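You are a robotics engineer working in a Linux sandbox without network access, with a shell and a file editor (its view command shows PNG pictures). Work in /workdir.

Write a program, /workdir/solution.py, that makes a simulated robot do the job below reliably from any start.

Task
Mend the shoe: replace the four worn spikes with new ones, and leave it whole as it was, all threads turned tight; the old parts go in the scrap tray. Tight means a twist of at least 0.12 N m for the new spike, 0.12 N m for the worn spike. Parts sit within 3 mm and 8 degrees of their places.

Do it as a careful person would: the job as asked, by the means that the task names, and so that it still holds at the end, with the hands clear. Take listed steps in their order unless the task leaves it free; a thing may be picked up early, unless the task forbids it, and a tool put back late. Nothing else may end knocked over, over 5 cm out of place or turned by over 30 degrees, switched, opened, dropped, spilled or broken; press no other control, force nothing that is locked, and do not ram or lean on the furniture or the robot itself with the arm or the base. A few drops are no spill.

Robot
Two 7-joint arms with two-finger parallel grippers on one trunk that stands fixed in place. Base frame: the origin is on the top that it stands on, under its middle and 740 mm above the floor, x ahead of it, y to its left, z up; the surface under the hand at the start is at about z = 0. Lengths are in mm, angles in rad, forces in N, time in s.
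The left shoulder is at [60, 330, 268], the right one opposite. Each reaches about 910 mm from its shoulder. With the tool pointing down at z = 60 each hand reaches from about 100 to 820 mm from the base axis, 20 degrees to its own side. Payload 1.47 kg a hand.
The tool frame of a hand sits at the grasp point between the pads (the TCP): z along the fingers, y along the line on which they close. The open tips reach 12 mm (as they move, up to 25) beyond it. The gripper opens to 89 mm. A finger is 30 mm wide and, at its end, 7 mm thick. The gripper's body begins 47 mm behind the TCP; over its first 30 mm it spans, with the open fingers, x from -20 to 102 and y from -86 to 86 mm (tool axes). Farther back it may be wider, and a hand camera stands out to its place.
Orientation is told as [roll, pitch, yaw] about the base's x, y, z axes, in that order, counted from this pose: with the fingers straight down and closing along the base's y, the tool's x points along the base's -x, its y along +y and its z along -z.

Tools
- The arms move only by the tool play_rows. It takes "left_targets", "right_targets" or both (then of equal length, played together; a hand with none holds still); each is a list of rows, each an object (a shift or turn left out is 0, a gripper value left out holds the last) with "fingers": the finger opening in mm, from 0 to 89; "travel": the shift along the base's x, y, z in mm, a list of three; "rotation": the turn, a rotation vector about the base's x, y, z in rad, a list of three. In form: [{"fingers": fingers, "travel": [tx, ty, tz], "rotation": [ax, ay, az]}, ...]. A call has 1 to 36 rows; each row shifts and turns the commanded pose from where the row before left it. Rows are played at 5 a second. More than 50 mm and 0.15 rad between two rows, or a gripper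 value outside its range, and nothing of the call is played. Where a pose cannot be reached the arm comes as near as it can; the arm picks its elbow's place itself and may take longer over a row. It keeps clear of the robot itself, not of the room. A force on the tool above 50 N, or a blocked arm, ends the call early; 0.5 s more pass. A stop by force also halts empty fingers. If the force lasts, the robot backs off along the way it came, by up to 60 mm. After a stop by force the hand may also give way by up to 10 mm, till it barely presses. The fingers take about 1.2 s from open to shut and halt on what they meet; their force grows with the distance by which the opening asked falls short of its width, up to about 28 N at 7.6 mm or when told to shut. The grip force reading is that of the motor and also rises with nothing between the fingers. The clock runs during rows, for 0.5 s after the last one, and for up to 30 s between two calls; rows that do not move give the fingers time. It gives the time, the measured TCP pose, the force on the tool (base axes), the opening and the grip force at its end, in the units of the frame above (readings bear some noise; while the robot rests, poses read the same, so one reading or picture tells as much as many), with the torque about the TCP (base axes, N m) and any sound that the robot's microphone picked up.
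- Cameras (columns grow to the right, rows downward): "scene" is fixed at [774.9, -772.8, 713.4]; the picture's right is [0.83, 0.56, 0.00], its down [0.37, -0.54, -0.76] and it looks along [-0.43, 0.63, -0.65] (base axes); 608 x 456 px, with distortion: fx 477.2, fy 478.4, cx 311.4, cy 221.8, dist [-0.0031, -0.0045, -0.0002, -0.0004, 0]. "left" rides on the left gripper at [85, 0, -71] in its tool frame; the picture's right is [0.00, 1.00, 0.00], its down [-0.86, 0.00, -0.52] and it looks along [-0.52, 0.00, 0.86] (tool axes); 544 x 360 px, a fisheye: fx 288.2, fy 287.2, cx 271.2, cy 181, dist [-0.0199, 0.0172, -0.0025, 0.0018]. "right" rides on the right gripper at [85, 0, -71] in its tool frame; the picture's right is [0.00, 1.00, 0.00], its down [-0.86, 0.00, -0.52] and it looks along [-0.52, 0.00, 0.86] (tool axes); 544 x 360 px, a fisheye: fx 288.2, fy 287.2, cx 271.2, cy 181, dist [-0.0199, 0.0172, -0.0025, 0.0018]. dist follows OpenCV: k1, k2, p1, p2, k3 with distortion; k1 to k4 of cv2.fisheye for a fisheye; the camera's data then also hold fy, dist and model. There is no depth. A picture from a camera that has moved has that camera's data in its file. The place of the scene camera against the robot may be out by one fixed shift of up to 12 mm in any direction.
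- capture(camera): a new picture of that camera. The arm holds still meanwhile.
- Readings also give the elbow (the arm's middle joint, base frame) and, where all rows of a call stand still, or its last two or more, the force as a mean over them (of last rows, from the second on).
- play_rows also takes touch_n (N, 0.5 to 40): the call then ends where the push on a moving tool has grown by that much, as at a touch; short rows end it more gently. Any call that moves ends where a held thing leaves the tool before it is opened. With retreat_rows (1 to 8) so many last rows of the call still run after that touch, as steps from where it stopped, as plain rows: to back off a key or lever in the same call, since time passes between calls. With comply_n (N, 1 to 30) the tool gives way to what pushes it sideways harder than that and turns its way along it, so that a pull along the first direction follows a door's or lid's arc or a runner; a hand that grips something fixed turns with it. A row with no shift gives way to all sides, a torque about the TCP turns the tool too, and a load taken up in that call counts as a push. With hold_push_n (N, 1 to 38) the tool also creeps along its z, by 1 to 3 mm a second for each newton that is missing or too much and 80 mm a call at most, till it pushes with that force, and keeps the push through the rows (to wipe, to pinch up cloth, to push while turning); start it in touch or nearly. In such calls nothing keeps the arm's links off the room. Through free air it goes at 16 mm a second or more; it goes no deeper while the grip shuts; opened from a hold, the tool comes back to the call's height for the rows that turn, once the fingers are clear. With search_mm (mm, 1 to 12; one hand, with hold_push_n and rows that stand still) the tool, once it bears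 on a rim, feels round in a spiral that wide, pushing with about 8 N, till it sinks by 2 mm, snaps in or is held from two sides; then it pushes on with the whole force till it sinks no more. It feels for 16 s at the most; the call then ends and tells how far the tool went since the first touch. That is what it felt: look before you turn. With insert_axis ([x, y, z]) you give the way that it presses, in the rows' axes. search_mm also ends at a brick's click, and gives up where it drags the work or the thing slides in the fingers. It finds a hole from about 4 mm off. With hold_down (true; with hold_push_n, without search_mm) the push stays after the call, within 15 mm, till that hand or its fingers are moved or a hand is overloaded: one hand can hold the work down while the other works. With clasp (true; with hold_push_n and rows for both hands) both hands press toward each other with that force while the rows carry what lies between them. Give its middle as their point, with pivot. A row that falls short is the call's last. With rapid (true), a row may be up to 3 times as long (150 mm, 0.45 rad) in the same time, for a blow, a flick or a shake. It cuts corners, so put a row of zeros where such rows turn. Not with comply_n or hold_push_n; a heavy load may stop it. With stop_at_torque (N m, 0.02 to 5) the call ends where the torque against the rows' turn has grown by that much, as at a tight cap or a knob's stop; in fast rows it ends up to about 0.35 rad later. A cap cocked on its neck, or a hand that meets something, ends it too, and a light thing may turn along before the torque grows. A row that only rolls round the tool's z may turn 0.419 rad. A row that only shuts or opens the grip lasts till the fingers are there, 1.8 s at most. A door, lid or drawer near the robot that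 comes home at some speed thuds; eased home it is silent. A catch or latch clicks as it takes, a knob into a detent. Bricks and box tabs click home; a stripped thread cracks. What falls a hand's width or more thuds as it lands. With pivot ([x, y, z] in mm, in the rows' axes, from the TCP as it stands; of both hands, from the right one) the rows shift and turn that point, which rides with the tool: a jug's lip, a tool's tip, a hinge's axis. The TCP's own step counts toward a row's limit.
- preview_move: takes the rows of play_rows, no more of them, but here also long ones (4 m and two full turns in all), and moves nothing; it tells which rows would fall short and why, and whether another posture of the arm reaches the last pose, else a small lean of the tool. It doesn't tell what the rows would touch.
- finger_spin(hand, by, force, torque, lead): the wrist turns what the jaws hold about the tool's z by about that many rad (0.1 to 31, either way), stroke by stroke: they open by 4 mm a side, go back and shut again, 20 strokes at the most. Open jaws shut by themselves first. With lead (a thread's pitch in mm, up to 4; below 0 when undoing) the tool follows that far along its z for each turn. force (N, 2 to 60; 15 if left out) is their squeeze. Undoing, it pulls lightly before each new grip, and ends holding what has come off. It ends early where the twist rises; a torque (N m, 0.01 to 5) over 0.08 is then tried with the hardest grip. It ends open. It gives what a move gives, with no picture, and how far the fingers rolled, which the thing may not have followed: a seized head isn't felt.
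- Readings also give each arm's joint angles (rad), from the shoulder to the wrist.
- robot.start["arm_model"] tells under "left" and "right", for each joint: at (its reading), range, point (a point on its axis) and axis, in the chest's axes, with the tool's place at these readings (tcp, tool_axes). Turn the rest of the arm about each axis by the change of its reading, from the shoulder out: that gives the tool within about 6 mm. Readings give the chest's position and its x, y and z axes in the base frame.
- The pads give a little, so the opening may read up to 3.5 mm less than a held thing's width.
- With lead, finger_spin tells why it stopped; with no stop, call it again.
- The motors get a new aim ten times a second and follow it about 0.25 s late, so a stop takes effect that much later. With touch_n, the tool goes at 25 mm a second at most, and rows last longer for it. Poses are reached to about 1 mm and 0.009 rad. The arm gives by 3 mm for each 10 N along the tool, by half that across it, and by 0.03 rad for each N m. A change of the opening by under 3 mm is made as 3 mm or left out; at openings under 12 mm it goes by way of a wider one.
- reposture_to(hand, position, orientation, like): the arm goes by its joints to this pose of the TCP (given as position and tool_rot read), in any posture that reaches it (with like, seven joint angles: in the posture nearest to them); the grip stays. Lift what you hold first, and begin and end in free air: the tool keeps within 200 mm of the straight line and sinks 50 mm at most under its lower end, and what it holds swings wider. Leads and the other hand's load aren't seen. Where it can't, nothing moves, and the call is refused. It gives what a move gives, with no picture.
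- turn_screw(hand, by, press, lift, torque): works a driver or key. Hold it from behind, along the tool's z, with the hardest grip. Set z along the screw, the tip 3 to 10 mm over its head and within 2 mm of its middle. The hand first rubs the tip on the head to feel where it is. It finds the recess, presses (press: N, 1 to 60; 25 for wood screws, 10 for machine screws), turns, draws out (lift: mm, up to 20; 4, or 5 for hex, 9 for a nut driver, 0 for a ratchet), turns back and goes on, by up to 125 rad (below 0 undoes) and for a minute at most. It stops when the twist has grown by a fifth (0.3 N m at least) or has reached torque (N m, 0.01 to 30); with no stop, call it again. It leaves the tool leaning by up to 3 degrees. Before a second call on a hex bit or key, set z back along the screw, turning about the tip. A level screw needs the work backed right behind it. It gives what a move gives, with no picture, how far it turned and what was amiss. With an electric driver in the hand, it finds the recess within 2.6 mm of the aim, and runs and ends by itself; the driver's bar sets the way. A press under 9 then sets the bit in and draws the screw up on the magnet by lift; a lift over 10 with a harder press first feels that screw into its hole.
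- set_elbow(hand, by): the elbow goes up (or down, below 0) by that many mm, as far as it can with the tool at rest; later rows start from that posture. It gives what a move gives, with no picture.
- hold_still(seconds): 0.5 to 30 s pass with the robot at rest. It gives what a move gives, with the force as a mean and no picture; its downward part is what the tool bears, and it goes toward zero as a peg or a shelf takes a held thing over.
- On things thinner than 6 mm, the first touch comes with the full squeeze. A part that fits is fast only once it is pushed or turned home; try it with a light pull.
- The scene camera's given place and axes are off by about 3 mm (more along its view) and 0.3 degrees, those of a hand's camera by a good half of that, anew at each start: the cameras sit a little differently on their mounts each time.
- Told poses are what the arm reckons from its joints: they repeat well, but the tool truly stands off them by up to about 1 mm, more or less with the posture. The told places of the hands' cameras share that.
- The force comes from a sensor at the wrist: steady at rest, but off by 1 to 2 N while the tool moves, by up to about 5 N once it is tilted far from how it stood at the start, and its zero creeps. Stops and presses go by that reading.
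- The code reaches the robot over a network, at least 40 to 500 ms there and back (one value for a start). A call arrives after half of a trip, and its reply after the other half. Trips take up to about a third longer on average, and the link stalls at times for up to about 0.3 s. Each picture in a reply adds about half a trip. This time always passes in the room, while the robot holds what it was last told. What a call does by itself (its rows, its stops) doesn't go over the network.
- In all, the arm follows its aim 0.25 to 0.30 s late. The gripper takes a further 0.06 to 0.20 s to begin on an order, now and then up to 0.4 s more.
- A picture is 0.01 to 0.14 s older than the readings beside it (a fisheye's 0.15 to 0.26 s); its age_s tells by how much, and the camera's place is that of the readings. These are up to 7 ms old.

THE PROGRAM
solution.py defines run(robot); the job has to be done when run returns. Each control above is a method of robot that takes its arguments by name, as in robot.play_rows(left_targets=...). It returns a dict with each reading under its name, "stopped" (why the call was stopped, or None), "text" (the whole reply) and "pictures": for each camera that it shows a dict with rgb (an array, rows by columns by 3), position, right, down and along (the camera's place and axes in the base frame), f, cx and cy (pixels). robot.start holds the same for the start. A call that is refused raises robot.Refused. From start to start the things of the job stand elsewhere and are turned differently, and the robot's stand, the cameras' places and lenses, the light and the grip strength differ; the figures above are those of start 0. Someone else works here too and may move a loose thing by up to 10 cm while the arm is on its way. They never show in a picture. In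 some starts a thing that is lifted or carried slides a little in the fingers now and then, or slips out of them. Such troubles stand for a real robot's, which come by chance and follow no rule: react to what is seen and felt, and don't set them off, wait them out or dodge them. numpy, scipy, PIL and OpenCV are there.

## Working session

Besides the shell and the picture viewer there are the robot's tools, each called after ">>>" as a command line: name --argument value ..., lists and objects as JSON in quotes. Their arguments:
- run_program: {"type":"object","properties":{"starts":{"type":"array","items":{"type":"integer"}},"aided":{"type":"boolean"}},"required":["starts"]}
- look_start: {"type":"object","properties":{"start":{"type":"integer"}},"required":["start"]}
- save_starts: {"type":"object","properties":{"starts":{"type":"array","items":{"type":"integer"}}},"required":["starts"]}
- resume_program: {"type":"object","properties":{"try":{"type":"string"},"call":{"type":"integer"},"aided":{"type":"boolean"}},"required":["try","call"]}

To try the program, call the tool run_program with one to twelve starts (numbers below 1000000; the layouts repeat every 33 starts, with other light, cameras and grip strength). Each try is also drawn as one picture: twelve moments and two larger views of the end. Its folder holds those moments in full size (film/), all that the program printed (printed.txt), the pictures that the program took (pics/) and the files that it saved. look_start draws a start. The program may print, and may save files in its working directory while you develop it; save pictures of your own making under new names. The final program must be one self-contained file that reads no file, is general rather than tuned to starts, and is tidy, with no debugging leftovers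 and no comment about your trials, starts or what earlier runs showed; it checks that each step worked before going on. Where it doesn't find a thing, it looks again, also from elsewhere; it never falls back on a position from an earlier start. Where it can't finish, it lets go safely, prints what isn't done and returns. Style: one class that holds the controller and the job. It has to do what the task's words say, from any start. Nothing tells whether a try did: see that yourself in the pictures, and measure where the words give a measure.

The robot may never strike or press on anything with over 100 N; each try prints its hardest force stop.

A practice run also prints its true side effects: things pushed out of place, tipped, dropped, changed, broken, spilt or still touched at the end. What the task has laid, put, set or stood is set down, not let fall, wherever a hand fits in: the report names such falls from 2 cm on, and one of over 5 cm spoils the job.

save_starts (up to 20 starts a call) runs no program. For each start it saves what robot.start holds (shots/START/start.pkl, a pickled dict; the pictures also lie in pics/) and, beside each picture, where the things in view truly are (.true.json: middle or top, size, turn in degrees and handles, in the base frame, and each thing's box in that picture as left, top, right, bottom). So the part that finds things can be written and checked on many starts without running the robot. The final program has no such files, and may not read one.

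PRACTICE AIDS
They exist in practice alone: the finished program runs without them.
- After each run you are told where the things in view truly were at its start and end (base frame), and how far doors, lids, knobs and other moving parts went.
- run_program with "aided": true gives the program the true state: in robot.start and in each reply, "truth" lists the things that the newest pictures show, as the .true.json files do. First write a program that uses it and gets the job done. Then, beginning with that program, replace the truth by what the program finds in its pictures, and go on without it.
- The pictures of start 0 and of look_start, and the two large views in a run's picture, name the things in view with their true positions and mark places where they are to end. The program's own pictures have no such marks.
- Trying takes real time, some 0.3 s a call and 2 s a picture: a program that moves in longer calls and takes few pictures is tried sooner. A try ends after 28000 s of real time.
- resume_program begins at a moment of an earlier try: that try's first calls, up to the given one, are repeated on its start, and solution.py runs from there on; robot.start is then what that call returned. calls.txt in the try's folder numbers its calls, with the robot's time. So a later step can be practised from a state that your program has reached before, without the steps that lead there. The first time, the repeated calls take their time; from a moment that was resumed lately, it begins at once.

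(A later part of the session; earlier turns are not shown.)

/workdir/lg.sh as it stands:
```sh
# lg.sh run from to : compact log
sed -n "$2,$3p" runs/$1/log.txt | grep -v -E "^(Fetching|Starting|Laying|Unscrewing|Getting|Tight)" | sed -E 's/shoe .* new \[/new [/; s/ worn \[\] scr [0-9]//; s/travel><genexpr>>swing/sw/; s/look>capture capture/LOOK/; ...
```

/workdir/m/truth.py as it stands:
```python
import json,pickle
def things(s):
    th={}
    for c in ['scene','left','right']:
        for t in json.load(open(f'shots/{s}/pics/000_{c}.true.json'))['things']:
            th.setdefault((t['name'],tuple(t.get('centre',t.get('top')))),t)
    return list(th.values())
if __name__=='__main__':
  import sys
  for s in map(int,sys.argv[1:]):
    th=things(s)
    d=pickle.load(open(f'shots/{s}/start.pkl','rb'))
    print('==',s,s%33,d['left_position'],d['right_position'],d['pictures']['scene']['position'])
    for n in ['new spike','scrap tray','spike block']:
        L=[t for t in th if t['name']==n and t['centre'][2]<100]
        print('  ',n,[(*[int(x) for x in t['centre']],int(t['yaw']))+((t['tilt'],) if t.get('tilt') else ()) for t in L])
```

```bash
cd /workdir && sh lg.sh 017_start26 232 269 230; echo ......; sh lg.sh 017_start26 390 404 230; echo .....; sh lg.sh 017_start26 502 645 230
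```

```text
== fetching a new spike for socket 5
172 sw l   t 309.6 p [193.1, 262, 226.3] F [0.1, 0.1, 1] w 36.0 q [-0.04, -0.616, 1.3, 2.602, -0.234, 1.778, 1.164] 
173 sw l   t 311.6 p [341.1, -79.1, 292.4] F [-0.4, 0, 0.5] w 36.0 q [-0.555, -0.339, 1.616, 1.915, -0.269, 1.166, 0.161] 
174 sw l   t 314.4 p [456.4, -134.4, 767.2] F [0.7, 1.1, 0.5] w 36.0 q [-0.997, -0.03, 1.873, 1.232, -0.337, 0.557, -0.819] 
175 sw l   t 318.0 p [88.9, -146.2, 175.1] F [-0.3, 0.5, 0] w 36.0 q [0.286, 1.084, 1.765, 2.094, -1.304, 1.62, -2.457] 
176 sw l   t 319.3 p [89.8, -190.4, 118.9] F [0, 0.3, 0] w 36.0 q [0.428, 1.012, 1.532, 2.117, -1.562, 1.47, -2.677] 
177 look_at>LOOK left
   new [[148, -209, 7], [294, -250, 7], [275, -361, 7]]
   locate 1 [ 147.63 -208.32    7.  ] tilt 0 misfit 0.042 floor 0.0 truth [148, -209, 7] tilt 0 err [-0.37  0.68  0.  ]
  That failed: there is no free way for the arm.
178 back_off>release l 1x{'fingers': 36.0}  t 342.5 p [89.8, -190.3, 118.9] F [0, 0.4, 0] w 36.0  
179 back_off>LOOK scene
   new [[148, -208, 7], [294, -250, 7], [275, -361, 7]]
180 back_off>LOOK left
   new [[148, -209, 7], [294, -250, 7], [275, -361, 7]]
== FAILED
== fetching a new spike for socket 5
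181 sw l   t 345.4 p [89.2, -146.7, 174.9] F [0.2, 0.2, 0] w 36.0 q [0.283, 1.087, 1.766, 2.098, -1.309, 1.618, -2.456] 
182 sw l   t 348.9 p [457.2, -133.4, 767.5] F [0, 1.1, 0.5] w 36.0 q [-1.035, -0.031, 1.908, 1.227, -0.33, 0.564, -0.82] 
183 sw l   t 350.6 p [500.1, -147.7, 565.7] F [0.3, 0.4, -0.3] w 36.0 q [-0.302, 0.539, 1.606, 1.278, -0.682, 1.007, -1.412] 
184 sw l   t 352.3 p [305.4, -256.2, 133] F [0.1, 0.3, -0.1] w 36.0 q [0.443, 1.11, 1.297, 1.326, -1.054, 1.442, -1.997] 
185 look_at>LOOK left
   new [[297, -250, 7], [275, -361, 7], [148, -209, 7]]
   locate 1 [ 296.15 -250.05    7.  ] tilt 0 misfit 0.038 floor 0.0 truth [296, -250, 7] tilt 0 err [ 0.15 -0.05  0.  ]
186 sw l   t 354.7 p [296.6, -249.9, 88.9] F [0.2, 0.2, 0] w 36.0 q [0.445, 1.077, 1.169, 1.428, -1.002, 1.299, -1.449] 
187 fetch>move l 1x{'travel': [-0.45, -0.15, 0.6], 'rotation': [-0, 0, -0]}  t 355.8 p [295.8, -250.3, 89.7] F [0.1, 0.1, -0.1] w 36.0  
188 fetch>LOOK left
   new [[275, -361, 7], [297, -250, 7], [148, -209, 7]]
   locate 2 [ 296.18 -250.12    7.  ] tilt 0 misfit 0.040 floor 0.0 truth [296, -250, 7] tilt 0 err [ 0.18 -0.12  0.  ]
189 fetch>pick_up>move l 3x{'travel': [0.13, 0.06, -13.4]}  t 357.9 p [296.6, -249.7, 49.4] F [0.2, 0.3, 0.1] w 36.0  
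190 fetch>pick_up>feel_toward l 14x{'travel': [-0.03, -0.03, -1.42]} {'touch_n': 5} t 361.4 p [296.5, -249.6, 30.1] F [0.1, 0.2, 0.1] w 36.0  
191 fetch>pick_up>shut l 1x{'fingers': 0}  t 362.9 p [296.5, -249.6, 30.2] F [0.1, 0.3, 0.2] w 24.7  
192 fetch>pick_up>withdraw l 2x{'travel': [-0.04, -0.04, 20]}  t 364.2 p [295.9, -250, 69.8] F [0.3, 0, -0.1] w 24.7  
193 look_in_hand>LOOK left
   new [[276, -361, 7], [148, -209, 7]]
   inside [ 0.36  0.   23.2 ] axis [-0.  0. -1.] truth [296, -250, 47] tilt 0 err [-0.42  0.05 -0.4 ]
......
280 fetch>pick_up>move l 2x{'travel': [-0.23, -0.24, -19.95]}  t 521.4 p [269.2, -359.6, 50.5] F [-0.1, 0.1, 0.6] w 35.5  ['stops so far: 2, the hardest at 50 N']
281 fetch>pick_up>feel_toward l 15x{'travel': [0.01, 0.03, -1.4]} {'touch_n': 5} t 525.1 p [269.1, -359.5, 29.1] F [0.2, 0, 0.3] w 35.5  ['stops so far: 2, the hardest at 50 N']
282 fetch>pick_up>shut l 1x{'fingers': 0}  t 526.5 p [269.1, -359.4, 29] F [-0.1, -0.2, 0.4] w 24.7  ['stops so far: 2, the hardest at 50 N']
283 fetch>pick_up>withdraw l 4x{'travel': [0.01, 0.03, 15]}  t 528.1 p [268.6, -359.6, 88.7] F [-0.1, 0, -0.3] w 24.7  ['stops so far: 2, the hardest at 50 N']
284 look_in_hand>LOOK left
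   new [[148, -209, 7]]
   inside [-6.18  0.   22.  ] axis [-0. -0. -1.] truth [275, -361, 67] tilt 0 err [-0.46 -0.15 -0.31]
== starting a new spike in socket 6
285 sw l   t 531.9 p [449.9, 45.3, 88.5] F [0.1, 0.6, -0.2] w 24.7 q [0.545, 0.244, 0.087, 2.169, -0.031, 0.731, -1.44] ['stops so far: 2, the hardest at 50 N']
286 set_aside>put_down>move l 3x{'travel': [-0.07, -0.53, -14.83]}  t 533.3 p [449.7, 42.7, 44.3] F [0.1, 0.1, 0.1] w 24.7  ['stops so far: 2, the hardest at 50 N']
287 set_aside>put_down>feel_toward l 23x{'travel': [-0, 0.04, -1.45]} {'touch_n': 3.0} t 536.7 p [449.7, 42.7, 29] F [0.3, 0.1, 0.6] w 24.7  ['stops so far: 2, the hardest at 50 N', "STOP 14 touch
288 set_aside>put_down>release l 1x{'fingers': 36.0}  t 538.0 p [449.7, 42.8, 28.9] F [0.1, 0, 0.2] w 35.5  ['stops so far: 2, the hardest at 50 N']
289 set_aside>put_down>move l 1x{'travel': [0.07, 0.12, 20]}  t 538.9 p [449.3, 43.1, 49] F [0.6, 0, 0] w 35.5  ['stops so far: 2, the hardest at 50 N']
290 set_aside>put_down>withdraw l 3x{'travel': [0.05, 0.08, 13.33]}  t 540.2 p [449.6, 43.2, 89.3] F [0.2, -0.1, 0] w 35.5  ['stops so far: 2, the hardest at 50 N']
.....
== fetching a new spike for socket 8
369 sw l   t 687.6 p [289.3, 181.7, 242.9] F [-0.1, 0.2, 0.3] w 35.5 q [1.175, -0.539, -0.138, 2.531, -0.56, 1.494, -0.106] ['stops so far: 2, the hardest at 50 N']
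370 sw l   t 690.4 p [161.6, -121.6, 231.1] F [0, 0.1, 0.1] w 35.5 q [0.757, -0.08, 0.73, 2.143, -0.36, 1.035, -1.812] ['stops so far: 2, the hardest at 50 N']
371 sw l   t 692.4 p [103.5, -172.9, 177.8] F [0.2, 0.1, -0.1] w 35.5 q [0.979, 0.108, 0.613, 2.129, -0.447, 0.84, -1.745] ['stops so far: 2, the hardest at 50 N']
372 sw l   t 693.3 p [96, -179.3, 180.2] F [0, 0.4, 0.2] w 35.5 q [0.984, 0.12, 0.621, 2.112, -0.45, 0.84, -1.78] ['stops so far: 2, the hardest at 50 N']
373 look_at>LOOK left
   new [[149, -209, 7]]
   locate 1 [ 147.66 -208.52    7.  ] tilt 0 misfit 0.055 floor 0.0 truth [148, -209, 7] tilt 0 err [-0.34  0.48  0.  ]
374 sw l   t 710.8 p [147.7, 201.1, 571.4] F [0.1, 0.3, 0.2] w 35.5 q [1.21, -0.834, 0.258, 1.777, -0.489, 2.075, -0.222] ['stops so far: 2, the hardest at 50 N']
375 sw reposture_to REFUSED it found no way there; nothing moved
  That failed: there is no free way for the arm.
376 back_off>release l 1x{'fingers': 36.0}  t 719.8 p [147.8, 201.2, 571.4] F [0, 0.2, 0.2] w 35.5  ['stops so far: 2, the hardest at 50 N']
377 back_off>LOOK scene
   new [[148, -209, 7]]
378 back_off>LOOK left
   new [[148, -209, 7]]
== FAILED
== fetching a new spike for socket 8
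379 sw l   t 723.5 p [175.6, -160.1, 249.9] F [-0.2, -0.2, -0.1] w 35.5 q [1.239, -0.059, 0.007, 2.124, 0.34, 0.873, -1.04] ['stops so far: 2, the hardest at 50 N']
380 look_at>LOOK left
   new [[148, -209, 7]]
   locate 1 [ 148.17 -209.17    7.  ] tilt 0 misfit 0.054 floor 0.0 truth [148, -209, 7] tilt 0 err [ 0.17 -0.17  0.  ]
381 sw l   t 737.9 p [181.3, 22.8, 296.3] F [-0.2, -0.2, 0.2] w 35.5 q [1.073, -0.372, 0.173, 2.187, -0.061, 1.485, 0.126] ['stops so far: 2, the hardest at 50 N']
382 sw l   t 740.6 p [185.2, 282.2, 459.6] F [0.4, -0.1, 1.1] w 35.5 q [1.545, -0.93, 0.417, 2.618, -0.965, 2.351, -1.494] ['stops so far: 2, the hardest at 50 N']
383 sw l   t 750.8 p [-74.3, 163.4, 536.6] F [0.6, 0.3, 1.4] w 35.5 q [1.332, -0.691, 1.246, 2.072, -0.995, 2.227, -1.051] ['stops so far: 2, the hardest at 50 N']
  That failed: there is no free way for the arm.
384 back_off>release l 1x{'fingers': 36.0}  t 752.5 p [-74.4, 163.5, 536.6] F [0.6, 0.3, 1.1] w 35.5  ['stops so far: 2, the hardest at 50 N']
385 back_off>LOOK scene
   new [[148, -209, 7]]
386 back_off>LOOK left
   new [[148, -209, 7]]
== FAILED
== fetching a new spike for socket 8
387 sw l   t 756.1 p [147.4, 201, 571.3] F [-0.4, 0.1, 0.1] w 35.5 q [1.21, -0.836, 0.258, 1.777, -0.487, 2.073, -0.222] ['stops so far: 2, the hardest at 50 N']
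388 sw l   t 758.3 p [176.6, -159.9, 251.2] F [0.3, 0.2, -0.3] w 35.5 q [0.723, -0.068, 0.51, 2.119, 0.386, 0.888, -1.08] ['stops so far: 2, the hardest at 50 N']
389 look_at>LOOK left
   new [[148, -209, 7]]
   locate 1 [ 148.21 -208.98    7.  ] tilt 0 misfit 0.057 floor 0.0 truth [148, -209, 7] tilt 0 err [0.21 0.02 0.  ]
390 sw l   t 765.6 p [147.7, 200.9, 571.2] F [0, 0.1, -0.1] w 35.5 q [2.435, -0.719, -0.066, 1.656, -0.792, 2.571, 0.447] ['stops so far: 2, the hardest at 50 N']
391 sw l   t 771.8 p [-127.4, 160.9, 556.9] F [0.3, 0.7, 0.3] w 35.5 q [1.897, -0.405, 0.848, 1.597, -0.698, 2.227, 1.63] ['stops so far: 2, the hardest at 50 N']
  That failed: there is no free way for the arm.
392 back_off>release l 1x{'fingers': 36.0}  t 776.5 p [-126.9, 161.1, 557.1] F [0.2, 0.2, 0.3] w 35.5  ['stops so far: 2, the hardest at 50 N']
393 back_off>LOOK scene
   new [[148, -209, 7]]
394 back_off>LOOK left
   new [[150, -211, 7]]
== FAILED
== fetching a new spike for socket 8
395 sw l   t 781.1 p [147.6, 201.1, 570.5] F [-0.2, 0.3, 0] w 35.5 q [1.21, -0.836, 0.26, 1.78, -0.49, 2.075, -0.222] ['stops so far: 2, the hardest at 50 N']
396 sw l   t 783.5 p [149.7, -154.5, 250.5] F [0.4, 0.3, -0.1] w 35.5 q [1.297, -0.162, 0.068, 2.265, 0.122, 0.702, -0.283] ['stops so far: 2, the hardest at 50 N']
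397 look_at>LOOK left
   new [[148, -209, 7]]
   locate 1 [ 148.16 -208.82    7.  ] tilt 0 misfit 0.048 floor 0.0 truth [148, -209, 7] tilt 0 err [0.16 0.18 0.  ]
398 sw l   t 797.4 p [148.6, 200.9, 571.2] F [0.1, 0.1, 0.3] w 35.5 q [2.438, -0.721, -0.066, 1.662, -0.799, 2.573, 0.44] ['stops so far: 2, the hardest at 50 N']
399 sw l   t 800.5 p [-198.3, 278.7, 645.6] F [0.4, 0.7, -0.1] w 35.5 q [2.693, -0.421, 0.45, 1.255, -0.447, 2.065, -0.866] ['stops so far: 2, the hardest at 50 N']
400 sw l   t 802.5 p [-259.5, 11.2, 291.2] F [0, -0.1, 0.4] w 35.5 q [2.688, 0.316, -0.293, 1.457, -0.098, 1.829, 0.182] ['stops so far: 2, the hardest at 50 N']
401 sw l   t 804.8 p [4.6, -103.6, 110.3] F [0, -0.3, 0.5] w 35.5 q [2.793, 1.011, -1.148, 1.682, 0.246, 1.56, 1.227] ['stops so far: 2, the hardest at 50 N']
402 sw l   t 806.2 p [36.4, -208.9, 119.7] F [0.3, 0.2, 0.3] w 35.5 q [2.92, 1.552, -1.499, 1.682, 0.567, 1.253, 1.447] ['stops so far: 2, the hardest at 50 N']
403 fetch>shove l 1x{'fingers': 0}  t 807.7 p [36.5, -208.8, 119.9] F [0.2, 0.2, 0.5] w 0.0  ['stops so far: 2, the hardest at 50 N']
404 fetch>shove>move l 8x{'travel': [14.64, -0, -9.59]}  t 810.1 p [153, -208.8, 42.4] F [-0.2, 0.1, 0.5] w 0.0  ['stops so far: 2, the hardest at 50 N']
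405 fetch>shove>feel_toward l 9x{'travel': [0.07, -0, -1.47]} {'touch_n': 3.0} t 812.6 p [154.1, -208.6, 29.2] F [0.5, -0.3, 0.2] w 0.0  ['stops so far: 2, the hardest at 50 N']
406 fetch>shove>move l 17x{'travel': [-2.94, 0, 0]} {'touch_n': 12} t 816.7 p [104.2, -208.8, 29.2] F [0.5, 0.3, 0.6] w 0.0  ['stops so far: 2, the hardest at 50 N']
407 fetch>shove>move l 1x{'travel': [0, 0, 12]}  t 817.6 p [104.7, -208.4, 41.3] F [0.3, 0.1, 0.4] w 0.0  ['stops so far: 2, the hardest at 50 N']
408 fetch>shove>move l 3x{'travel': [16.31, -0.14, 0.63]}  t 818.9 p [153.7, -209.4, 43.5] F [0.3, 0.1, 0.3] w 0.0  ['stops so far: 2, the hardest at 50 N']
409 fetch>shove>move l 7x{'travel': [-16.76, 0.07, 10.89]}  t 821.0 p [35.8, -208.1, 119.1] F [0.5, 0.2, 0.3] w 0.0  ['stops so far: 2, the hardest at 50 N']
410 fetch>shove>release l 1x{'fingers': 36.0}  t 822.5 p [36.2, -208.7, 119.3] F [0.3, 0.1, 0.4] w 36.0  ['stops so far: 2, the hardest at 50 N']
== fetching a new spike for socket 8
411 sw l   t 830.7 p [6.6, -107, 108.1] F [0, 0, 0.4] w 36.0 q [2.756, 1, -1.131, 1.663, 0.257, 1.569, 1.176] ['stops so far: 2, the hardest at 50 N']
412 sw l   t 832.9 p [-263.8, 14.9, 303.1] F [0, 0.1, 0.2] w 36.0 q [2.705, 0.286, -0.274, 1.463, -0.134, 1.822, 0.187] ['stops so far: 2, the hardest at 50 N']
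413 sw l   t 835.1 p [-198, 278.7, 646.3] F [0.3, 0.1, -0.4] w 36.0 q [2.69, -0.422, 0.45, 1.253, -0.443, 2.063, -0.869] ['stops so far: 2, the hardest at 50 N']
414 sw l   t 837.5 p [148.8, 201.6, 571.3] F [-0.3, -0.1, 0.1] w 36.0 q [2.443, -0.723, -0.066, 1.662, -0.799, 2.574, 0.443] ['stops so far: 2, the hardest at 50 N']
415 sw l   t 839.3 p [50.9, -17.9, 429] F [0.1, -0.2, 0.7] w 36.0 q [1.953, 0.051, -0.421, 1.384, 0.08, 2.192, -0.157] ['stops so far: 2, the hardest at 50 N']
416 sw l   t 841.2 p [242.2, -239.4, 224.7] F [-0.1, -0.2, 0] w 36.0 q [1.562, 0.82, -0.878, 1.112, 0.958, 1.808, -0.756] ['stops so far: 2, the hardest at 50 N']
417 look_at>LOOK left
   new [[87, -217, 7]]
   locate 1 [  88.11 -217.67    7.  ] tilt 0 misfit 0.074 floor 0.0 truth [87, -217, 7] tilt 0 err [ 1.11 -0.67  0.  ]
418 sw l   t 850.7 p [137.3, -190.5, 276.1] F [0.3, 0.2, -0.2] w 36.0 q [1.34, -0.148, 0.138, 2.26, -0.447, 0.555, -2.342] ['stops so far: 2, the hardest at 50 N']
419 sw l   t 852.1 p [96.5, -202.2, 131.8] F [-0.1, 0.2, 0.1] w 36.0 q [1.361, 0.188, 0.216, 2.211, -0.77, 0.541, -2.229] ['stops so far: 2, the hardest at 50 N']
420 sw l   t 853.3 p [88.3, -217.6, 101.2] F [0.7, 0.2, -0.6] w 36.0 q [1.302, 0.29, 0.239, 2.176, -0.567, 0.429, -2.176] ['stops so far: 2, the hardest at 50 N']
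421 fetch>shove l 1x{'fingers': 0}  t 854.8 p [88.3, -218, 101.5] F [0.5, 0.1, -0.3] w 0.0  ['stops so far: 2, the hardest at 50 N']
422 fetch>shove>move l 3x{'travel': [3.36, -5.83, -18.63]}  t 856.1 p [97.4, -235, 46.1] F [-0.2, 0, -0.2] w 0.0  ['stops so far: 2, the hardest at 50 N']
423 fetch>shove>move l 1x{'travel': [0.99, -0.48, -0.48]}  t 857.0 p [99.4, -235.6, 45.8] F [0.5, 0, -0.1] w 0.0  ['stops so far: 2, the hardest at 50 N']
424 fetch>shove>feel_toward l 10x{'travel': [-0.1, 0.01, -1.42]} {'touch_n': 3.0} t 859.7 p [98.6, -235.9, 31.4] F [0.2, 0.1, -0.2] w 0.0  ['stops so far: 2, the hardest at 50 N']
425 fetch>shove>move l 17x{'travel': [-1.47, 2.55, 0]} {'touch_n': 12} t 863.8 p [73.2, -193.1, 31.2] F [0.3, -0.1, 0.1] w 0.0  ['stops so far: 2, the hardest at 50 N']
426 fetch>shove>move l 1x{'travel': [0, 0, 12]}  t 864.7 p [72.9, -192.7, 42.9] F [0, 0.2, -0.6] w 0.0  ['stops so far: 2, the hardest at 50 N']
427 fetch>shove>move l 3x{'travel': [8.5, -14.26, 0.91]}  t 866.0 p [98.2, -235.6, 46.2] F [0, 0.1, -0.1] w 0.0  ['stops so far: 2, the hardest at 50 N']
428 fetch>shove>move l 3x{'travel': [-3.3, 6, 18.33]}  t 867.3 p [88, -218.1, 101.9] F [-0.1, -0.1, -0.1] w 0.0  ['stops so far: 2, the hardest at 50 N']
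429 fetch>shove>release l 1x{'fingers': 36.0}  t 868.8 p [88.4, -218, 101.7] F [0, -0.1, 0.1] w 36.0  ['stops so far: 2, the hardest at 50 N']
== fetching a new spike for socket 8
430 sw l   t 870.0 p [96.5, -202.5, 132.3] F [0.1, 0.3, 0.1] w 36.0 q [1.344, 0.187, 0.232, 2.211, -0.768, 0.539, -2.239] ['stops so far: 2, the hardest at 50 N']
431 sw l   t 871.7 p [54.4, -184.4, 131.9] F [0.3, 0, -0.1] w 36.0 q [1.047, 0.248, 0.649, 2.117, -0.611, 0.796, -1.562] ['stops so far: 2, the hardest at 50 N']
432 look_at>LOOK left
   new [[63, -174, 7]]
   locate 1 [  62.09 -173.26    7.  ] tilt 0 misfit 0.035 floor 0.0 truth [63, -174, 7] tilt 0 err [-0.91  0.74  0.  ]
433 sw l   t 874.6 p [84.2, -169.5, 154] F [0.1, 0.2, 0.3] w 36.0 q [1.054, 0.176, 0.623, 2.126, -0.627, 0.89, -1.426] ['stops so far: 2, the hardest at 50 N']
434 sw l   t 876.3 p [83.9, -141, 87.4] F [0, -0.4, 0.4] w 36.0 q [0.949, 0.307, 0.614, 2.14, -0.314, 0.843, -0.696] ['stops so far: 2, the hardest at 50 N']
435 sw l   t 877.3 p [66.2, -168.7, 89] F [0.4, 0.1, 0.1] w 36.0 q [1.011, 0.34, 0.571, 2.098, -0.26, 0.773, -0.614] ['stops so far: 2, the hardest at 50 N']
436 fetch>move l 1x{'travel': [0.14, -0.32, 0.5]}  t 878.2 p [66.2, -169.3, 90.3] F [0.1, 0.1, 0.3] w 36.0  ['stops so far: 2, the hardest at 50 N']
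437 fetch>LOOK left
   new [[63, -173, 7]]
   locate 2 [  62.55 -173.63    7.  ] tilt 0 misfit 0.050 floor 0.0 truth [63, -174, 7] tilt 0 err [-0.45  0.37  0.  ]
438 fetch>pick_up>move l 3x{'travel': [0.2, -0.03, -13.6]}  t 880.1 p [66.5, -169.6, 49.6] F [-0.2, 0, 0.2] w 36.0  ['stops so far: 2, the hardest at 50 N']
439 fetch>pick_up>feel_toward l 14x{'travel': [0.02, 0.02, -1.44]} {'touch_n': 5} t 883.6 p [67, -169.1, 29.4] F [-0.2, 0.2, 0.2] w 36.0  ['stops so far: 2, the hardest at 50 N']
440 fetch>pick_up>shut l 1x{'fingers': 0}  t 885.1 p [66.9, -169.1, 29.5] F [-0.1, 0.3, 0.3] w 24.7  ['stops so far: 2, the hardest at 50 N']
441 fetch>pick_up>withdraw l 4x{'travel': [0, 0, 15]}  t 886.6 p [67.4, -169.4, 89.7] F [0, 0, -0.2] w 24.7  ['stops so far: 2, the hardest at 50 N']
442 look_in_hand>LOOK left
   new []
   inside [ 6.28  0.   22.5 ] axis [-0. -0. -1.] truth [63, -174, 67] tilt 0 err [-0.01  0.13  0.2 ]
== starting a new spike in socket 8
443 sw l   t 888.5 p [83.2, -140.6, 87.7] F [0.1, 0, -0.1] w 24.7 q [0.983, 0.297, 0.583, 2.145, -0.307, 0.838, -0.702] ['stops so far: 2, the hardest at 50 N']
444 sw l   t 890.2 p [84.5, -168.5, 154.1] F [0.2, 0.1, 0] w 24.7 q [0.988, 0.18, 0.689, 2.129, -0.637, 0.894, -1.419] ['stops so far: 2, the hardest at 50 N']
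445 sw l   t 891.8 p [173.3, -139.7, 262] F [-0.2, 0.1, 0.1] w 24.7 q [1.009, -0.222, 0.45, 2.306, -0.525, 0.738, -0.909] ['stops so far: 2, the hardest at 50 N']
446 sw l   t 894.1 p [417.3, 89.2, 90.1] F [0.1, 0, 0] w 24.7 q [0.56, 0.094, 0.031, 2.367, -0.005, 0.682, -0.976] ['stops so far: 2, the hardest at 50 N']
447 set_aside>put_down>move l 3x{'travel': [0.16, 0.31, -15.2]}  t 896.2 p [418.6, 90.7, 44.6] F [0, -0.2, 0] w 24.7  ['stops so far: 2, the hardest at 50 N']
448 set_aside>put_down>feel_toward l 23x{'travel': [-0.04, -0.02, -1.44]} {'touch_n': 3.0} t 899.4 p [418.9, 90.7, 29.4] F [0.2, -0.2, 0.3] w 24.7  ['stops so far: 2, the hardest at 50 N', "STOP 13 touch
449 set_aside>put_down>release l 1x{'fingers': 36.0}  t 900.7 p [418.9, 90.7, 29.4] F [-0.1, -0.3, 0.1] w 35.5  ['stops so far: 2, the hardest at 50 N']
450 set_aside>put_down>move l 2x{'travel': [-0.05, 0.02, 10]}  t 901.8 p [417.7, 91.3, 49.4] F [0.2, -0.1, 0] w 35.5  ['stops so far: 2, the hardest at 50 N']
451 set_aside>put_down>withdraw l 3x{'travel': [-0.07, 0.03, 13.33]}  t 903.1 p [417.8, 91, 89.6] F [0.4, -0.2, 0] w 35.5  ['stops so far: 2, the hardest at 50 N']
== fetching a new spike for socket 8
452 sw l   t 906.0 p [405.3, 84.2, 133.9] F [0.2, 0.2, 0.1] w 35.5 q [0.578, -0.019, 0.04, 2.354, 0.003, 0.805, 0.614] ['stops so far: 2, the hardest at 50 N']
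453 look_at>LOOK left
   new [[418, 85, 7]]
   locate 1 [418.85  85.46   7.  ] tilt 0 misfit 0.038 floor 0.0 truth [419, 85, 7] tilt 0 err [-0.15  0.46  0.  ]
454 sw l   t 908.2 p [419.1, 85.5, 90.1] F [0.1, -0.2, 0.3] w 35.5 q [0.55, 0.105, 0.047, 2.356, -0.005, 0.682, 0.075] ['stops so far: 2, the hardest at 50 N']
455 fetch>move l 1x{'travel': [-0.25, -0.04, -0.6]}  t 909.1 p [418.8, 85.5, 88.9] F [0, -0.1, -0.2] w 35.5  ['stops so far: 2, the hardest at 50 N']
456 fetch>LOOK left
   new [[419, 86, 7]]
   locate 2 [419.2   85.16   7.  ] tilt 0 misfit 0.044 floor 0.0 truth [419, 85, 7] tilt 0 err [0.2  0.16 0.  ]
457 fetch>pick_up>move l 2x{'travel': [0.2, -0.17, -19.7]}  t 910.8 p [419.3, 85.2, 49.3] F [0.1, -0.2, 0.2] w 35.5  ['stops so far: 2, the hardest at 50 N']
458 fetch>pick_up>feel_toward l 14x{'travel': [-0.01, -0, -1.41]} {'touch_n': 5} t 914.3 p [419.4, 85.2, 29.8] F [0.1, -0.2, 0] w 35.5  ['stops so far: 2, the hardest at 50 N']
459 fetch>pick_up>shut l 1x{'fingers': 0}  t 915.8 p [419.5, 85.2, 30] F [0.3, 0.3, 0.5] w 24.7  ['stops so far: 2, the hardest at 50 N']
460 fetch>pick_up>withdraw l 4x{'travel': [0, 0, 15]}  t 917.3 p [419, 85.3, 90.2] F [0.1, -0.2, -0.2] w 24.7  ['stops so far: 2, the hardest at 50 N']
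461 look_in_hand>LOOK left
   new []
   inside [-0.24  0.   23.  ] axis [ 0.  0. -1.] truth [419, 85, 68] tilt 0 err [-0.25  0.44 -0.8 ]
== starting a new spike in socket 8
```

```bash
cd /workdir && ls -ld --time-style=full-iso runs/01[4-7]*/ runs/01[4-7]*/solution.py runs/01[4-7]*/film.png | awk '{print $7,$9}' | cut -c1-8,19-; cat runs/017_start13/printed.txt | tail -30; cat mock.py
```

```text
00:39:03 runs/014_start0/
00:00:00 runs/014_start0/film.png
00:29:06 runs/014_start0/solution.py
00:41:18 runs/014_start1/
00:00:00 runs/014_start1/film.png
00:29:08 runs/014_start1/solution.py
00:42:46 runs/014_start20/
00:00:00 runs/014_start20/film.png
00:29:07 runs/014_start20/solution.py
00:30:11 runs/014_start22/
00:00:00 runs/014_start22/film.png
00:29:07 runs/014_start22/solution.py
03:43:38 runs/015_start13/
00:00:00 runs/015_start13/film.png
03:29:44 runs/015_start13/solution.py
03:49:35 runs/015_start22/
00:00:00 runs/015_start22/film.png
03:29:54 runs/015_start22/solution.py
03:45:05 runs/015_start25/
00:00:00 runs/015_start25/film.png
03:29:43 runs/015_start25/solution.py
03:51:14 runs/015_start26/
00:00:00 runs/015_start26/film.png
03:29:44 runs/015_start26/solution.py
03:44:01 runs/015_start7/
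00:00:00 runs/015_start7/film.png
03:29:43 runs/015_start7/solution.py
04:21:18 runs/016_start0/
00:00:00 runs/016_start0/film.png
04:20:48 runs/016_start0/solution.py
04:39:25 runs/017_start13/
00:00:00 runs/017_start13/film.png
04:27:59 runs/017_start13/solution.py
04:40:56 runs/017_start22/
00:00:00 runs/017_start22/film.png
04:28:00 runs/017_start22/solution.py
04:46:29 runs/017_start26/
00:00:00 runs/017_start26/film.png
04:27:58 runs/017_start26/solution.py
  That failed: the spike isn't where it was seen.
Checking the work.
Done: 4 spikes replaced and tight, the worn ones are in the tray.
sim time 621.1 calls 359 cpu 42
"""Kinematic stand-in for the robot: logic and planner tests only."""
import sys,pickle,time,os,traceback,numpy as np,cv2
import main as M
from main import *
from cam import shoepose
from truth import things
np.set_printoptions(precision=2,suppress=True,linewidth=160)
M.time=Record(sleep=lambda s:None)
class Refused(Exception): pass
class Mock:
    Refused=Refused
    def __init__(s,n,slip=0,moves=0,seed=0):
        s.rng=np.random.default_rng(seed); s.slip=slip; s.moves=moves
        s.start=pickle.load(open(f'shots/{n}/start.pkl','rb')); th=things(n); o,a=shoepose(th)
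        s.shoe=pose_at((*o,0),a*UP); s.arms={h:model_arm(s.start,h) for h in HANDS}
        s.q={h:np.array(s.start[h+'_joint angles']) for h in HANDS}; s.w=dict.fromkeys(HANDS,88.8); s.t=0; s.calls=0; s.pics=0
        s.spikes=[]
        for t in th:
            if t['name'] in('new spike','worn spike'):
                c=np.array(t['centre'],float); k=t['name'].split()[0]
                P=pose_at(c,np.radians(t['yaw'])*UP)@pose_at(turn=(np.radians(t.get('tilt',0)),0,0))
                if c[2]>100:
                    i=int(np.argmin(distance(carry(s.shoe,np.c_[SOCKETS,np.zeros(8)])[:,:2],c[:2])))
                    P[:3,3]=carry(s.shoe,(*SOCKETS[i],SEATED)); s.spikes.append(Record(kind=k,pose=P,socket=i,turn=7.,held=None,orig=True))
                else:
                    P[2,3]-=lowest_point(k,P); s.spikes.append(Record(kind=k,pose=P,socket=None,turn=0,held=None,orig=False))
        g=lambda nm,d:next((pose_at(t['centre'],np.radians(t['yaw'])*UP) for t in th if t['name']==nm),s.shoe@pose_at(d))
        s.box={'tray':g('scrap tray',(-326,-4,15)),'block':g('spike block',(133,-3,8))}
        if n%33==22: s.box['block']=pose_at((277,-242,8),np.radians(-73)*UP)
        s.c=Cobbler(s); s.c.shoe=s.shoe; s.c.boxes=s.box; s.minspare=99; s.falls=[]
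        s.start=dict(s.start); s.start['pictures']={c:s.render(c,p) for c,p in s.start['pictures'].items()}
    def tool(s,h): return tool_poses(s.arms[h],s.q[h][None])[0]
    def reply(s,stopped=None,text=''):
        r={'stopped':stopped,'text':text,'time':s.t}; s.calls+=1
        for h in HANDS:
            T=s.tool(h); r[h+'_position']=T[:3,3].tolist(); r[h+'_tool_rot']=Rotation.from_matrix((T@FINGERS_DOWN)[:3,:3]).as_euler('xyz').tolist()
            r[h+'_joint angles']=s.q[h].tolist(); r[h+'_grip_width']=s.w[h]; r[h+'_force']=[0,0,0]; r[h+'_torque']=[0,0,0]
        return r
    def render(s,cam,p=None):
        p=dict(p or s.start['pictures'][cam])
        if cam!='scene':
            T=s.tool(cam); p['position']=carry(T,LENS); p['right']=T[:3,:3]@(0,1,0); p['down']=T[:3,:3]@unit(np.array([-.857,0,-.515])); p['along']=T[:3,:3]@unit(np.array([-.515,0,.857]))
        v=read_picture(cam,dict(p,rgb=np.full_like(p['rgb'],128)),np.eye(4)); o=v.pose[:3,3]; F=3
        im=np.full((v.size[1]*F,v.size[0]*F,3),128,np.uint8); items=[]
        def poly(pts,col,d):
            if ((pts-o)@v.pose[:3,2]).min()>5: items.append((d,pts,col))
        for k,B in s.box.items(): poly(carry(B,SHAPES[k].points),(170,50,45) if k=='tray' else (170,135,95),1e5)
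        for x,y,_,_,_,r,b,t in placed(SHOE,s.shoe):
            poly(np.array([(x+r*np.cos(a),y+r*np.sin(a),z) for a in np.arange(16)*np.pi/8 for z in(b,t)]),(50,50,52),9000)
        for sp in s.spikes:
            col=(230,105,50) if sp.kind=='new' else (140,116,85); sh=SHAPES[sp.kind]; pts=carry(sp.pose,sh.points)
            d=distance(sp.pose[:3,3],o)+(10000 if sp.pose[2,3]<100 and not sp.held else 0)
            for part in sh.parts: poly(pts[part],col,d)
            if (o-sp.pose[:3,3])@sp.pose[:3,2]<0: poly(pts[sh.stem],(150,150,150),d-.1)
        for b in np.concatenate([MAST]+[np.c_[ball_centres(s.arms[h],s.q[h][None])[0],s.arms[h].radius] for h in HANDS]):
            if distance(b[:3],o)>b[3]+25:
                w=unit(b[:3]-o); u=unit(np.cross(w,(.3,.5,.8))); n=np.cross(w,u)
                poly(np.array([b[:3]+.9*b[3]*(np.cos(a)*u+np.sin(a)*n) for a in np.arange(12)*np.pi/6]),(30,30,30) if b[3]<26 else (235,235,235),distance(b[:3],o)+(0 if b[2]>100 else 10000))
        for d,pts,col in sorted(items,key=lambda i:-i[0]):
            cv2.fillConvexPoly(im,cv2.convexHull(np.clip(((project(v,pts)+.5)*F-.5)*8,-1e6,1e6).astype(np.int32)),col,shift=3)
        p['rgb']=cv2.resize(im,v.size,interpolation=cv2.INTER_AREA); return p
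    def capture(s,camera):
        s.t+=.5; s.pics+=1; p=s.render(camera)
        if os.environ.get('PICS'): cv2.imwrite(f'v/m{s.pics:03d}.png',p['rgb'][...,::-1])
        return {'pictures':{camera:p}}
    def check(s,h):
        s.c.readings=s.reply(); s.calls-=1; s.c.hand=h; a=s.arms[h]; C=ball_centres(a,s.q[h][None])[0]; m=a.link>=2
        big=m&(a.radius>10)
        d=(np.minimum(np.minimum(solid_distance(C,s.c.solids()),C[:,2]),ball_distance(C,s.c.other_arm(h)))-a.radius)[big].min()
        if d<min(s.minspare,4):
            import inspect; k=(np.minimum(np.minimum(solid_distance(C,s.c.solids()),C[:,2]),ball_distance(C,s.c.other_arm(h)))-a.radius)[big].argmin()
            print('    [close] %.1f'%d,h,[f.function for f in inspect.stack(0)[2:7]],'L',a.link[big][k],'r',a.radius[big][k],C[big][k].round(),s.q[h])
        s.minspare=min(s.minspare,d)
    def inhand(s,h): return next((x for x in s.spikes if x.held and x.held[0]==h),None)
    def floor(s,p): return s.c.floors(p)[0]
    def drop(s,x,wild=False):
        x.held=None
        if x.socket is not None: return
        f=s.floor(x.pose[:3,3]); fall=lowest_point(x.kind,x.pose)-f
        if fall>8: s.falls.append(round(fall))
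        t=tilt(x.pose); z=x.pose[:3,2]; ax=unit(np.cross(UP,z)+1e-9)
        if wild: t=s.rng.uniform(0,np.pi); x.pose[:2,3]+=s.rng.normal(0,40,2); f=s.floor(x.pose[:3,3])
        new=0 if t<np.radians(16) else TIPPED if t<np.radians(65) else np.pi/2 if t<np.radians(115) else np.pi
        P=pose_at(turn=ax*(new-tilt(x.pose)))@x.pose; P[:3,3]=x.pose[:3,3]; P[2,3]+=f-lowest_point(x.kind,P); x.pose=P
    def carry_on(s,h):
        x=s.inhand(h)
        if x and x.socket is None:
            x.pose=s.tool(h)@x.held[1]
    def trouble(s,h):
        x=s.inhand(h)
        if x and x.socket is None and s.rng.random()<s.slip: s.w[h]=0; s.drop(x,True); print('   [slip]',x.kind,x.pose[:3,3],np.degrees(tilt(x.pose)))
        if s.moves and s.rng.random()<.05:
            s.moves-=1; x=s.rng.choice([x for x in s.spikes if x.socket is None and not x.held and x.kind=='new'] or [None])
            for _ in range(50):
                if x is None: break
                p=x.pose[:3,3]+np.append(s.rng.uniform(-70,70,2),0)
                if solid_distance(p[None],s.c.solids())[0]>30: x.pose[:3,3]=p; print('   [moved]',p); break
    def reposture_to(s,hand,position,orientation,like):
        a,b=s.q[hand].copy(),np.array(like)+s.rng.normal(0,.008,7)
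        b=reach(s.arms[hand],b[None],tool_poses(s.arms[hand],np.array([like])),4)[0][0]
        for q in np.linspace(a,b,12): s.q[hand]=q; s.check(hand)
        s.t+=1+np.abs(b-a).max()/.85; s.carry_on(hand); s.trouble(hand); return s.reply()
    def contact(s,h,T):
        x=s.inhand(h)
        tips=carry(T,[(a,b*(s.w[h]/2+3.5),TIP) for a in(-15,0,15) for b in(1,-1)])
        if solid_distance(tips,np.concatenate([placed([*SHOE,*FOOT_PLATE],s.shoe),s.c.box_solid("block"),s.c.box_solid("tray",TRAY_FLOOR)])).min()<-.2 or tips[:,2].min()<-.2: return True
        if x and x.socket is None:
            P=T@x.held[1]; return lowest_point(x.kind,P)<s.floor(P[:3,3])
        return False
    def play_rows(s,left_targets=None,right_targets=None,touch_n=None,stop_at_torque=None,hold_push_n=None,search_mm=None,pivot=None,**kw):
        h='left' if left_targets else 'right'; rows=left_targets or right_targets; s.t+=.8
        if len(rows)>36: raise Refused('too many rows')
        if search_mm:
            x=s.inhand(h); s.t+=4; stem=carry(x.pose,-STEM_END*UP); S=carry(s.shoe,np.c_[SOCKETS,np.full(8,SOLE)]); i=np.argmin(distance(S,stem))
            if distance(S[i,:2],stem[:2])<4.5:
                s.q[h]=reach(s.arms[h],s.q[h][None],shifted(s.tool(h),S[i]-stem-1.7*UP)[None],3)[0][0]; s.carry_on(h); x.socket=int(i); x.turn=0
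            return s.reply('it sank')
        for row in rows:
            d,r=np.array(row.get('travel',(0,0,0)),float),np.array(row.get('rotation',(0,0,0)),float); s.t+=.2
            if np.linalg.norm(d)>50 or np.linalg.norm(r)>(.419 if abs(r[2])>.99*np.linalg.norm(r) else .15): raise Refused('row too long')
            T=s.tool(h); G=pose_at(T[:3,3]+d,r)@shifted(T,-T[:3,3]); x=s.inhand(h)
            if x and x.socket is not None:
                x.turn-=r[2]
                if x.turn>6.7 and stop_at_torque and r[2]<0 and x.turn>6.55+2.4*stop_at_torque: x.turn=min(x.turn,7); return s.reply('torque')
                x.turn=min(x.turn,7)
                x.pose[:3,3]=carry(s.shoe,(*SOCKETS[x.socket],SEATED+(7-max(x.turn,0))*3/6.283))
                if d[2]>.9 and x.turn>.5: continue
                if d[2]>.9: x.socket=None; x.orig=False; x.held=(h,np.linalg.inv(T)@x.pose)
            elif touch_n==12:
                y=min((y for y in s.spikes if y.socket is None),key=lambda y:distance(y.pose[:3,3],carry(T,TIP*UP)))
                y.pose=pose_at((*(y.pose[:3,3]+d)[:2],8),TIPPED*np.cross(d,UP)/np.linalg.norm(d))
            elif touch_n and s.contact(h,G):
                for k in range(1,11):
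                    G=shifted(T,d*k/10)
                    if s.contact(h,G): break
                s.q[h]=reach(s.arms[h],s.q[h][None],G[None],3)[0][0]; s.carry_on(h); return s.reply('touch')
            q,ok=reach(s.arms[h],s.q[h][None],G[None],4)
            if not ok[0] or np.any(q<s.arms[h].limits[0]) or np.any(q>s.arms[h].limits[1]): return s.reply(None,'out of reach')
            s.q[h]=q[0]; s.carry_on(h); s.check(h)
            if 'fingers' in row:
                s.t+=.6; s.w[h]=row['fingers']
                if row['fingers']>26 and x: s.drop(x)
                elif row['fingers']<20:
                    for x in s.spikes:
                        I=np.linalg.inv(s.tool(h))@x.pose
                        if abs(I[0,3])<19 and abs(I[1,3])<6 and 5<I[2,3]<TIP+3: I[1,3]=0; x.held=(h,I); s.w[h]=24.4; break
        return s.reply()
    def verdict(s):
        ok=all(x.socket is not None and x.turn>6.8 if x.kind=='new' else x.socket is None and not x.held and s.floor(x.pose[:3,3])==TRAY_FLOOR for x in s.spikes)
        return '%s sim %.0fs calls %d pics %d minclear %.1f falls %s'%('OK ' if ok else 'BAD',s.t,s.calls,s.pics,s.minspare,s.falls)
if __name__=='__main__':
    import io,contextlib
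    for n in map(int,sys.argv[1:]):
        m=Mock(n,float(os.environ.get('SLIP',0)),int(os.environ.get('MOVES',0)),n+int(os.environ.get('SEED',0))); t=time.time(); buf=io.StringIO()
        with contextlib.redirect_stdout(sys.stdout if os.environ.get('V') else buf):
            try: run(m)
            except Exception: traceback.print_exc(file=sys.stdout)
        print(n,m.verdict(),'cpu %.0fs'%(time.time()-t),flush=True)
        for l in buf.getvalue().split('\n'):
            if l.startswith((' ','Not','Look','Trace')) or 'Error' in l: print('    ',l,flush=True)
```

```bash
cd /workdir && cat t21.py edit.py; grep -h "inside \[" runs/01[457]_*/log.txt | awk '{print}' | sed -E 's/ +/ /g' | cut -c1-130 | grep -v -E "axis \[ ?-?0\.(0[0-9])? +-?0\.(0[0-9])? +-1\. *\] truth .* tilt [0-3] "
```

```text
import sys,pickle,types,io,contextlib,numpy as np
np.set_printoptions(precision=2,suppress=True,linewidth=200)
d=sys.argv[1]; src=open(d+'/solution.py').read().split('# ---- development wrapper')[0]
M=types.ModuleType('m'); exec(src,M.__dict__); M.time=types.SimpleNamespace(sleep=lambda s:None)
f=open(d+'/replies.pkl','rb'); R=[]
while True:
    try: R.append(pickle.load(f))
    except EOFError: break
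class Refused(Exception): pass
class Rp:
    Refused=Refused; start=R[0]; n=0
    def __getattr__(s,name):
        def call(**kw):
            s.n+=1; r=R[s.n]
            if r[0]=='refused':
                h=kw['hand']; a=c.joints(h); b=np.array(kw['like']); arm=c.arms[h]; Q=np.linspace(a,b,9)
                print(s.n,h,'from',a,'\n like',b,'pos',np.array(kw['position']),'rot',np.array(kw['orientation']),'other',c.joints(M.HANDS[h=='left']),file=sys.stderr)
                C=M.ball_centres(arm,Q); o=c.other_arm(h); m=arm.link>=2
                print('  tcp',M.tool_poses(arm,Q)[:,:3,3].round().tolist(),'\n  solids',(M.solid_distance(C,c.solids())-arm.radius)[:,m].min(1),'\n  mast',(M.ball_distance(C,M.MAST)-arm.radius)[:,m].min(1),'\n  other',(M.ball_distance(C,o[len(M.MAST):])-arm.radius)[:,m].min(1),file=sys.stderr)
                raise Refused(r[1])
            assert r[0]==name,(s.n,r[0],name)
            return r[2]
        return call
c=M.Cobbler(Rp())
with contextlib.redirect_stdout(io.StringIO()): c.work()
import re
def sub(f,a,b,n=1):
    f='src/'+f+'.py'; s=open(f).read(); assert s.count(a)>=1,(f,a); open(f,'w').write(s.replace(a,b) if n==0 else s.replace(a,b,n))
def method(f,name,new):
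    f='src/'+f+'.py'; s=open(f).read(); m=re.search(r'    def %s\(self.*?\n(?=\n    def |\n    # ---|\n\ndef |\Z)'%name,s,re.S); assert m,name
    open(f,'w').write(s[:m.start()]+new.strip('\n')+'\n'+s[m.end():])
A,B,C,D,E='a_geometry','b_vision','c_class','d_looking','e_job'
 inside [-10.44 0. 22.1 ] axis [ 0.75 0.01 -0.66] truth [328.0, -381.0, 60.0] tilt 0 err [-0.44 -0.34 -0.42]
 inside [ 9.33 0. 24.01] axis [-0.41 0. -0.91] truth [483.0, -194.0, 60.0] tilt 0 err [ 0.22 0.6 -0.16]
 inside [-0.44 0. 22.45] axis [-0.19 -0.02 -0.98] truth [444.0, -140.0, 67.0] tilt 1 err [ 0.43 0.14 -0.44]
 inside [-0.44 0. 22.45] axis [-0.19 -0.02 -0.98] truth [398.0, -268.0, 160.0] tilt 10 err [ 1.09 -0.35 0.55]
 inside [-0.17 0. 22.83] axis [-0.17 -0.05 -0.98] truth [258.0, -291.0, 67.0] tilt 0 err [-0.3 -1.35 -0.46]
 inside [-0.17 0. 22.83] axis [-0.17 -0.05 -0.98] truth [220.0, -97.0, 160.0] tilt 10 err [-0.81 -1.35 -0.33]
 inside [ 9.68 0. 22.99] axis [-0.55 0.02 -0.83] truth [398.0, 198.0, 57.0] tilt 0 err [-1.93 1.74 -0.58]
 inside [11.12 0.32 22.53] axis [-0.6 0.01 -0.8 ] truth [331.0, 117.0, 56.0] tilt 0 err [-1.49 0.56 -0.81]
 inside [-9.47 0. 22.6 ] axis [-0.8 0.01 0.6 ] truth [-100.0, 166.0, 58.0] tilt 180 err [-0.65 -0.14 1.43]
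 inside [ 0.27 0. 20.83] axis [-1. 0.01 0.01] truth [-246.0, 14.0, 52.0] tilt 90 err [-0.12 0.23 0.97]
 inside [-0.34 0. 23.62] axis [-0.27 0.23 -0.93] truth [-243.0, 27.0, 47.0] tilt 25 err [-0.51 0.13 0.18]
 inside [-0.63 0. 22.43] axis [-0.2 -0.06 -0.98] truth [-248.0, 24.0, 67.0] tilt 26 err [ 0.73 -0.3 -0.2 ]
 inside [-0.85 0. 22.85] axis [-0.15 0.03 -0.99] truth [130.0, -6.0, 67.0] tilt 0 err [ 1.7 -0.87 -1. ]
 inside [-0.85 0. 22.85] axis [-0.15 0.03 -0.99] truth [268.0, 330.0, 160.0] tilt 9 err [ 0.77 -0.76 0.35]
 inside [-0.55 0. 21.77] axis [-0.18 0.01 -0.98] truth [61.0, 127.0, 66.0] tilt 0 err [-0.15 -0.02 -0.23]
 inside [-0.55 0. 21.77] axis [-0.18 0.01 -0.98] truth [194.0, -72.0, 160.0] tilt 10 err [-0.15 0.71 0.24]
 inside [ 3.15 0. 22.15] axis [0.34 0.09 0.93] truth [265.0, -315.0, 63.0] tilt 180 err [0.19 2.64 1.81]
 inside [ 1.7 0. 21.9] axis [ 0.83 0. -0.56] truth [468.0, 104.0, 62.0] tilt 90 err [ 0.71 0.8 -0.03]
 inside [ 0.71 0. 22.81] axis [-0.16 0.04 -0.99] truth [439.0, 153.0, 67.0] tilt 24 err [ 0. 0.85 -0.44]
 inside [ 0.71 0. 22.81] axis [-0.16 0.04 -0.99] truth [159.0, 129.0, 160.0] tilt 14 err [-0.11 0.03 0.19]
 inside [ 9.85 0. 22.19] axis [-0.5 0. -0.87] truth [49.0, 167.0, 96.0] tilt 0 err [-1.58 0.25 -0.91]
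 inside [-8.01 0. 22.52] axis [ 0.51 0.01 -0.86] truth [123.0, -166.0, 60.0] tilt 1 err [-0.15 0.65 0.35]
 inside [-0.93 0. 22.7 ] axis [ 0.17 -0.02 -0.98] truth [220.0, -214.0, 66.0] tilt 1 err [ 0.08 -1.01 -0.02]
 inside [-0.93 0. 22.7 ] axis [ 0.17 -0.02 -0.98] truth [184.0, 275.0, 160.0] tilt 10 err [ 0.37 0.77 -0.41]
 inside [-0.18 0. 21.94] axis [-0.2 -0.03 -0.98] truth [65.0, -177.0, 66.0] tilt 0 err [0.18 1.3 0.13]
 inside [-1.71 1. 21.79] axis [ 0.37 0.07 -0.93] truth [298.0, -251.0, 68.0] tilt 26 err [-0.28 -1.36 0.19]
 inside [-0.1 0. 23.73] axis [-0.17 -0. -0.98] truth [285.0, -363.0, 67.0] tilt 1 err [ 0.49 -0.32 -0.75]
 inside [-0.1 0. 23.73] axis [-0.17 -0. -0.98] truth [156.0, 30.0, 160.0] tilt 10 err [0.36 0.8 0.17]
 inside [-1. 0. 23.22] axis [-0.16 -0.03 -0.99] truth [407.0, -212.0, 66.0] tilt 0 err [0.53 0.39 0.6 ]
 inside [-1. 0. 23.22] axis [-0.16 -0.03 -0.99] truth [167.0, -158.0, 159.0] tilt 10 err [-0.24 0.44 -0.12]
 inside [ 8.67 0. 23.04] axis [-0.48 -0.01 -0.88] truth [317.0, -143.0, 61.0] tilt 0 err [ 0.26 -0.33 -0.31]
 inside [-1.61 2.94 22.07] axis [-0.22 -0.01 -0.98] truth [68.0, -171.0, 66.0] tilt 1 err [2.96 0.6 1.23]
 inside [-0.64 0. 23.05] axis [-0.07 0.08 -0.99] truth [335.0, -53.0, 47.0] tilt 0 err [-2.01 0.54 0.55]
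 inside [-0.64 0. 23.05] axis [-0.07 0.08 -0.99] truth [335.0, -275.0, 159.0] tilt 0 err [-0.58 1.75 0.75]
 inside [-5.82 0. 20.51] axis [0.88 0.01 0.47] truth [211.0, -46.0, 65.0] tilt 90 err [-0.55 -0.32 1.36]
 inside [ 0.21 0. 21.73] axis [ 0.16 -0.04 -0.99] truth [314.0, -34.0, 68.0] tilt 26 err [-0.77 0.04 -0.44]
 inside [ 0.21 0. 21.73] axis [ 0.16 -0.04 -0.99] truth [347.0, -327.0, 160.0] tilt 16 err [-0.23 0.2 -0.13]
 inside [ 6.43 0. 21.16] axis [-0.43 0. -0.9 ] truth [227.0, -322.0, 68.0] tilt 26 err [1.25 1.87 0.03]
 inside [ 0.94 0. 21.97] axis [-0.18 0. -0.98] truth [67.0, -175.0, 67.0] tilt 0 err [-0.47 1.76 -1.21]
 inside [ 0.52 -0.4 22.19] axis [ 0.16 -0. -0.99] truth [193.0, -171.0, 160.0] tilt 0 err [ 0.25 -0.66 -1.19]
```

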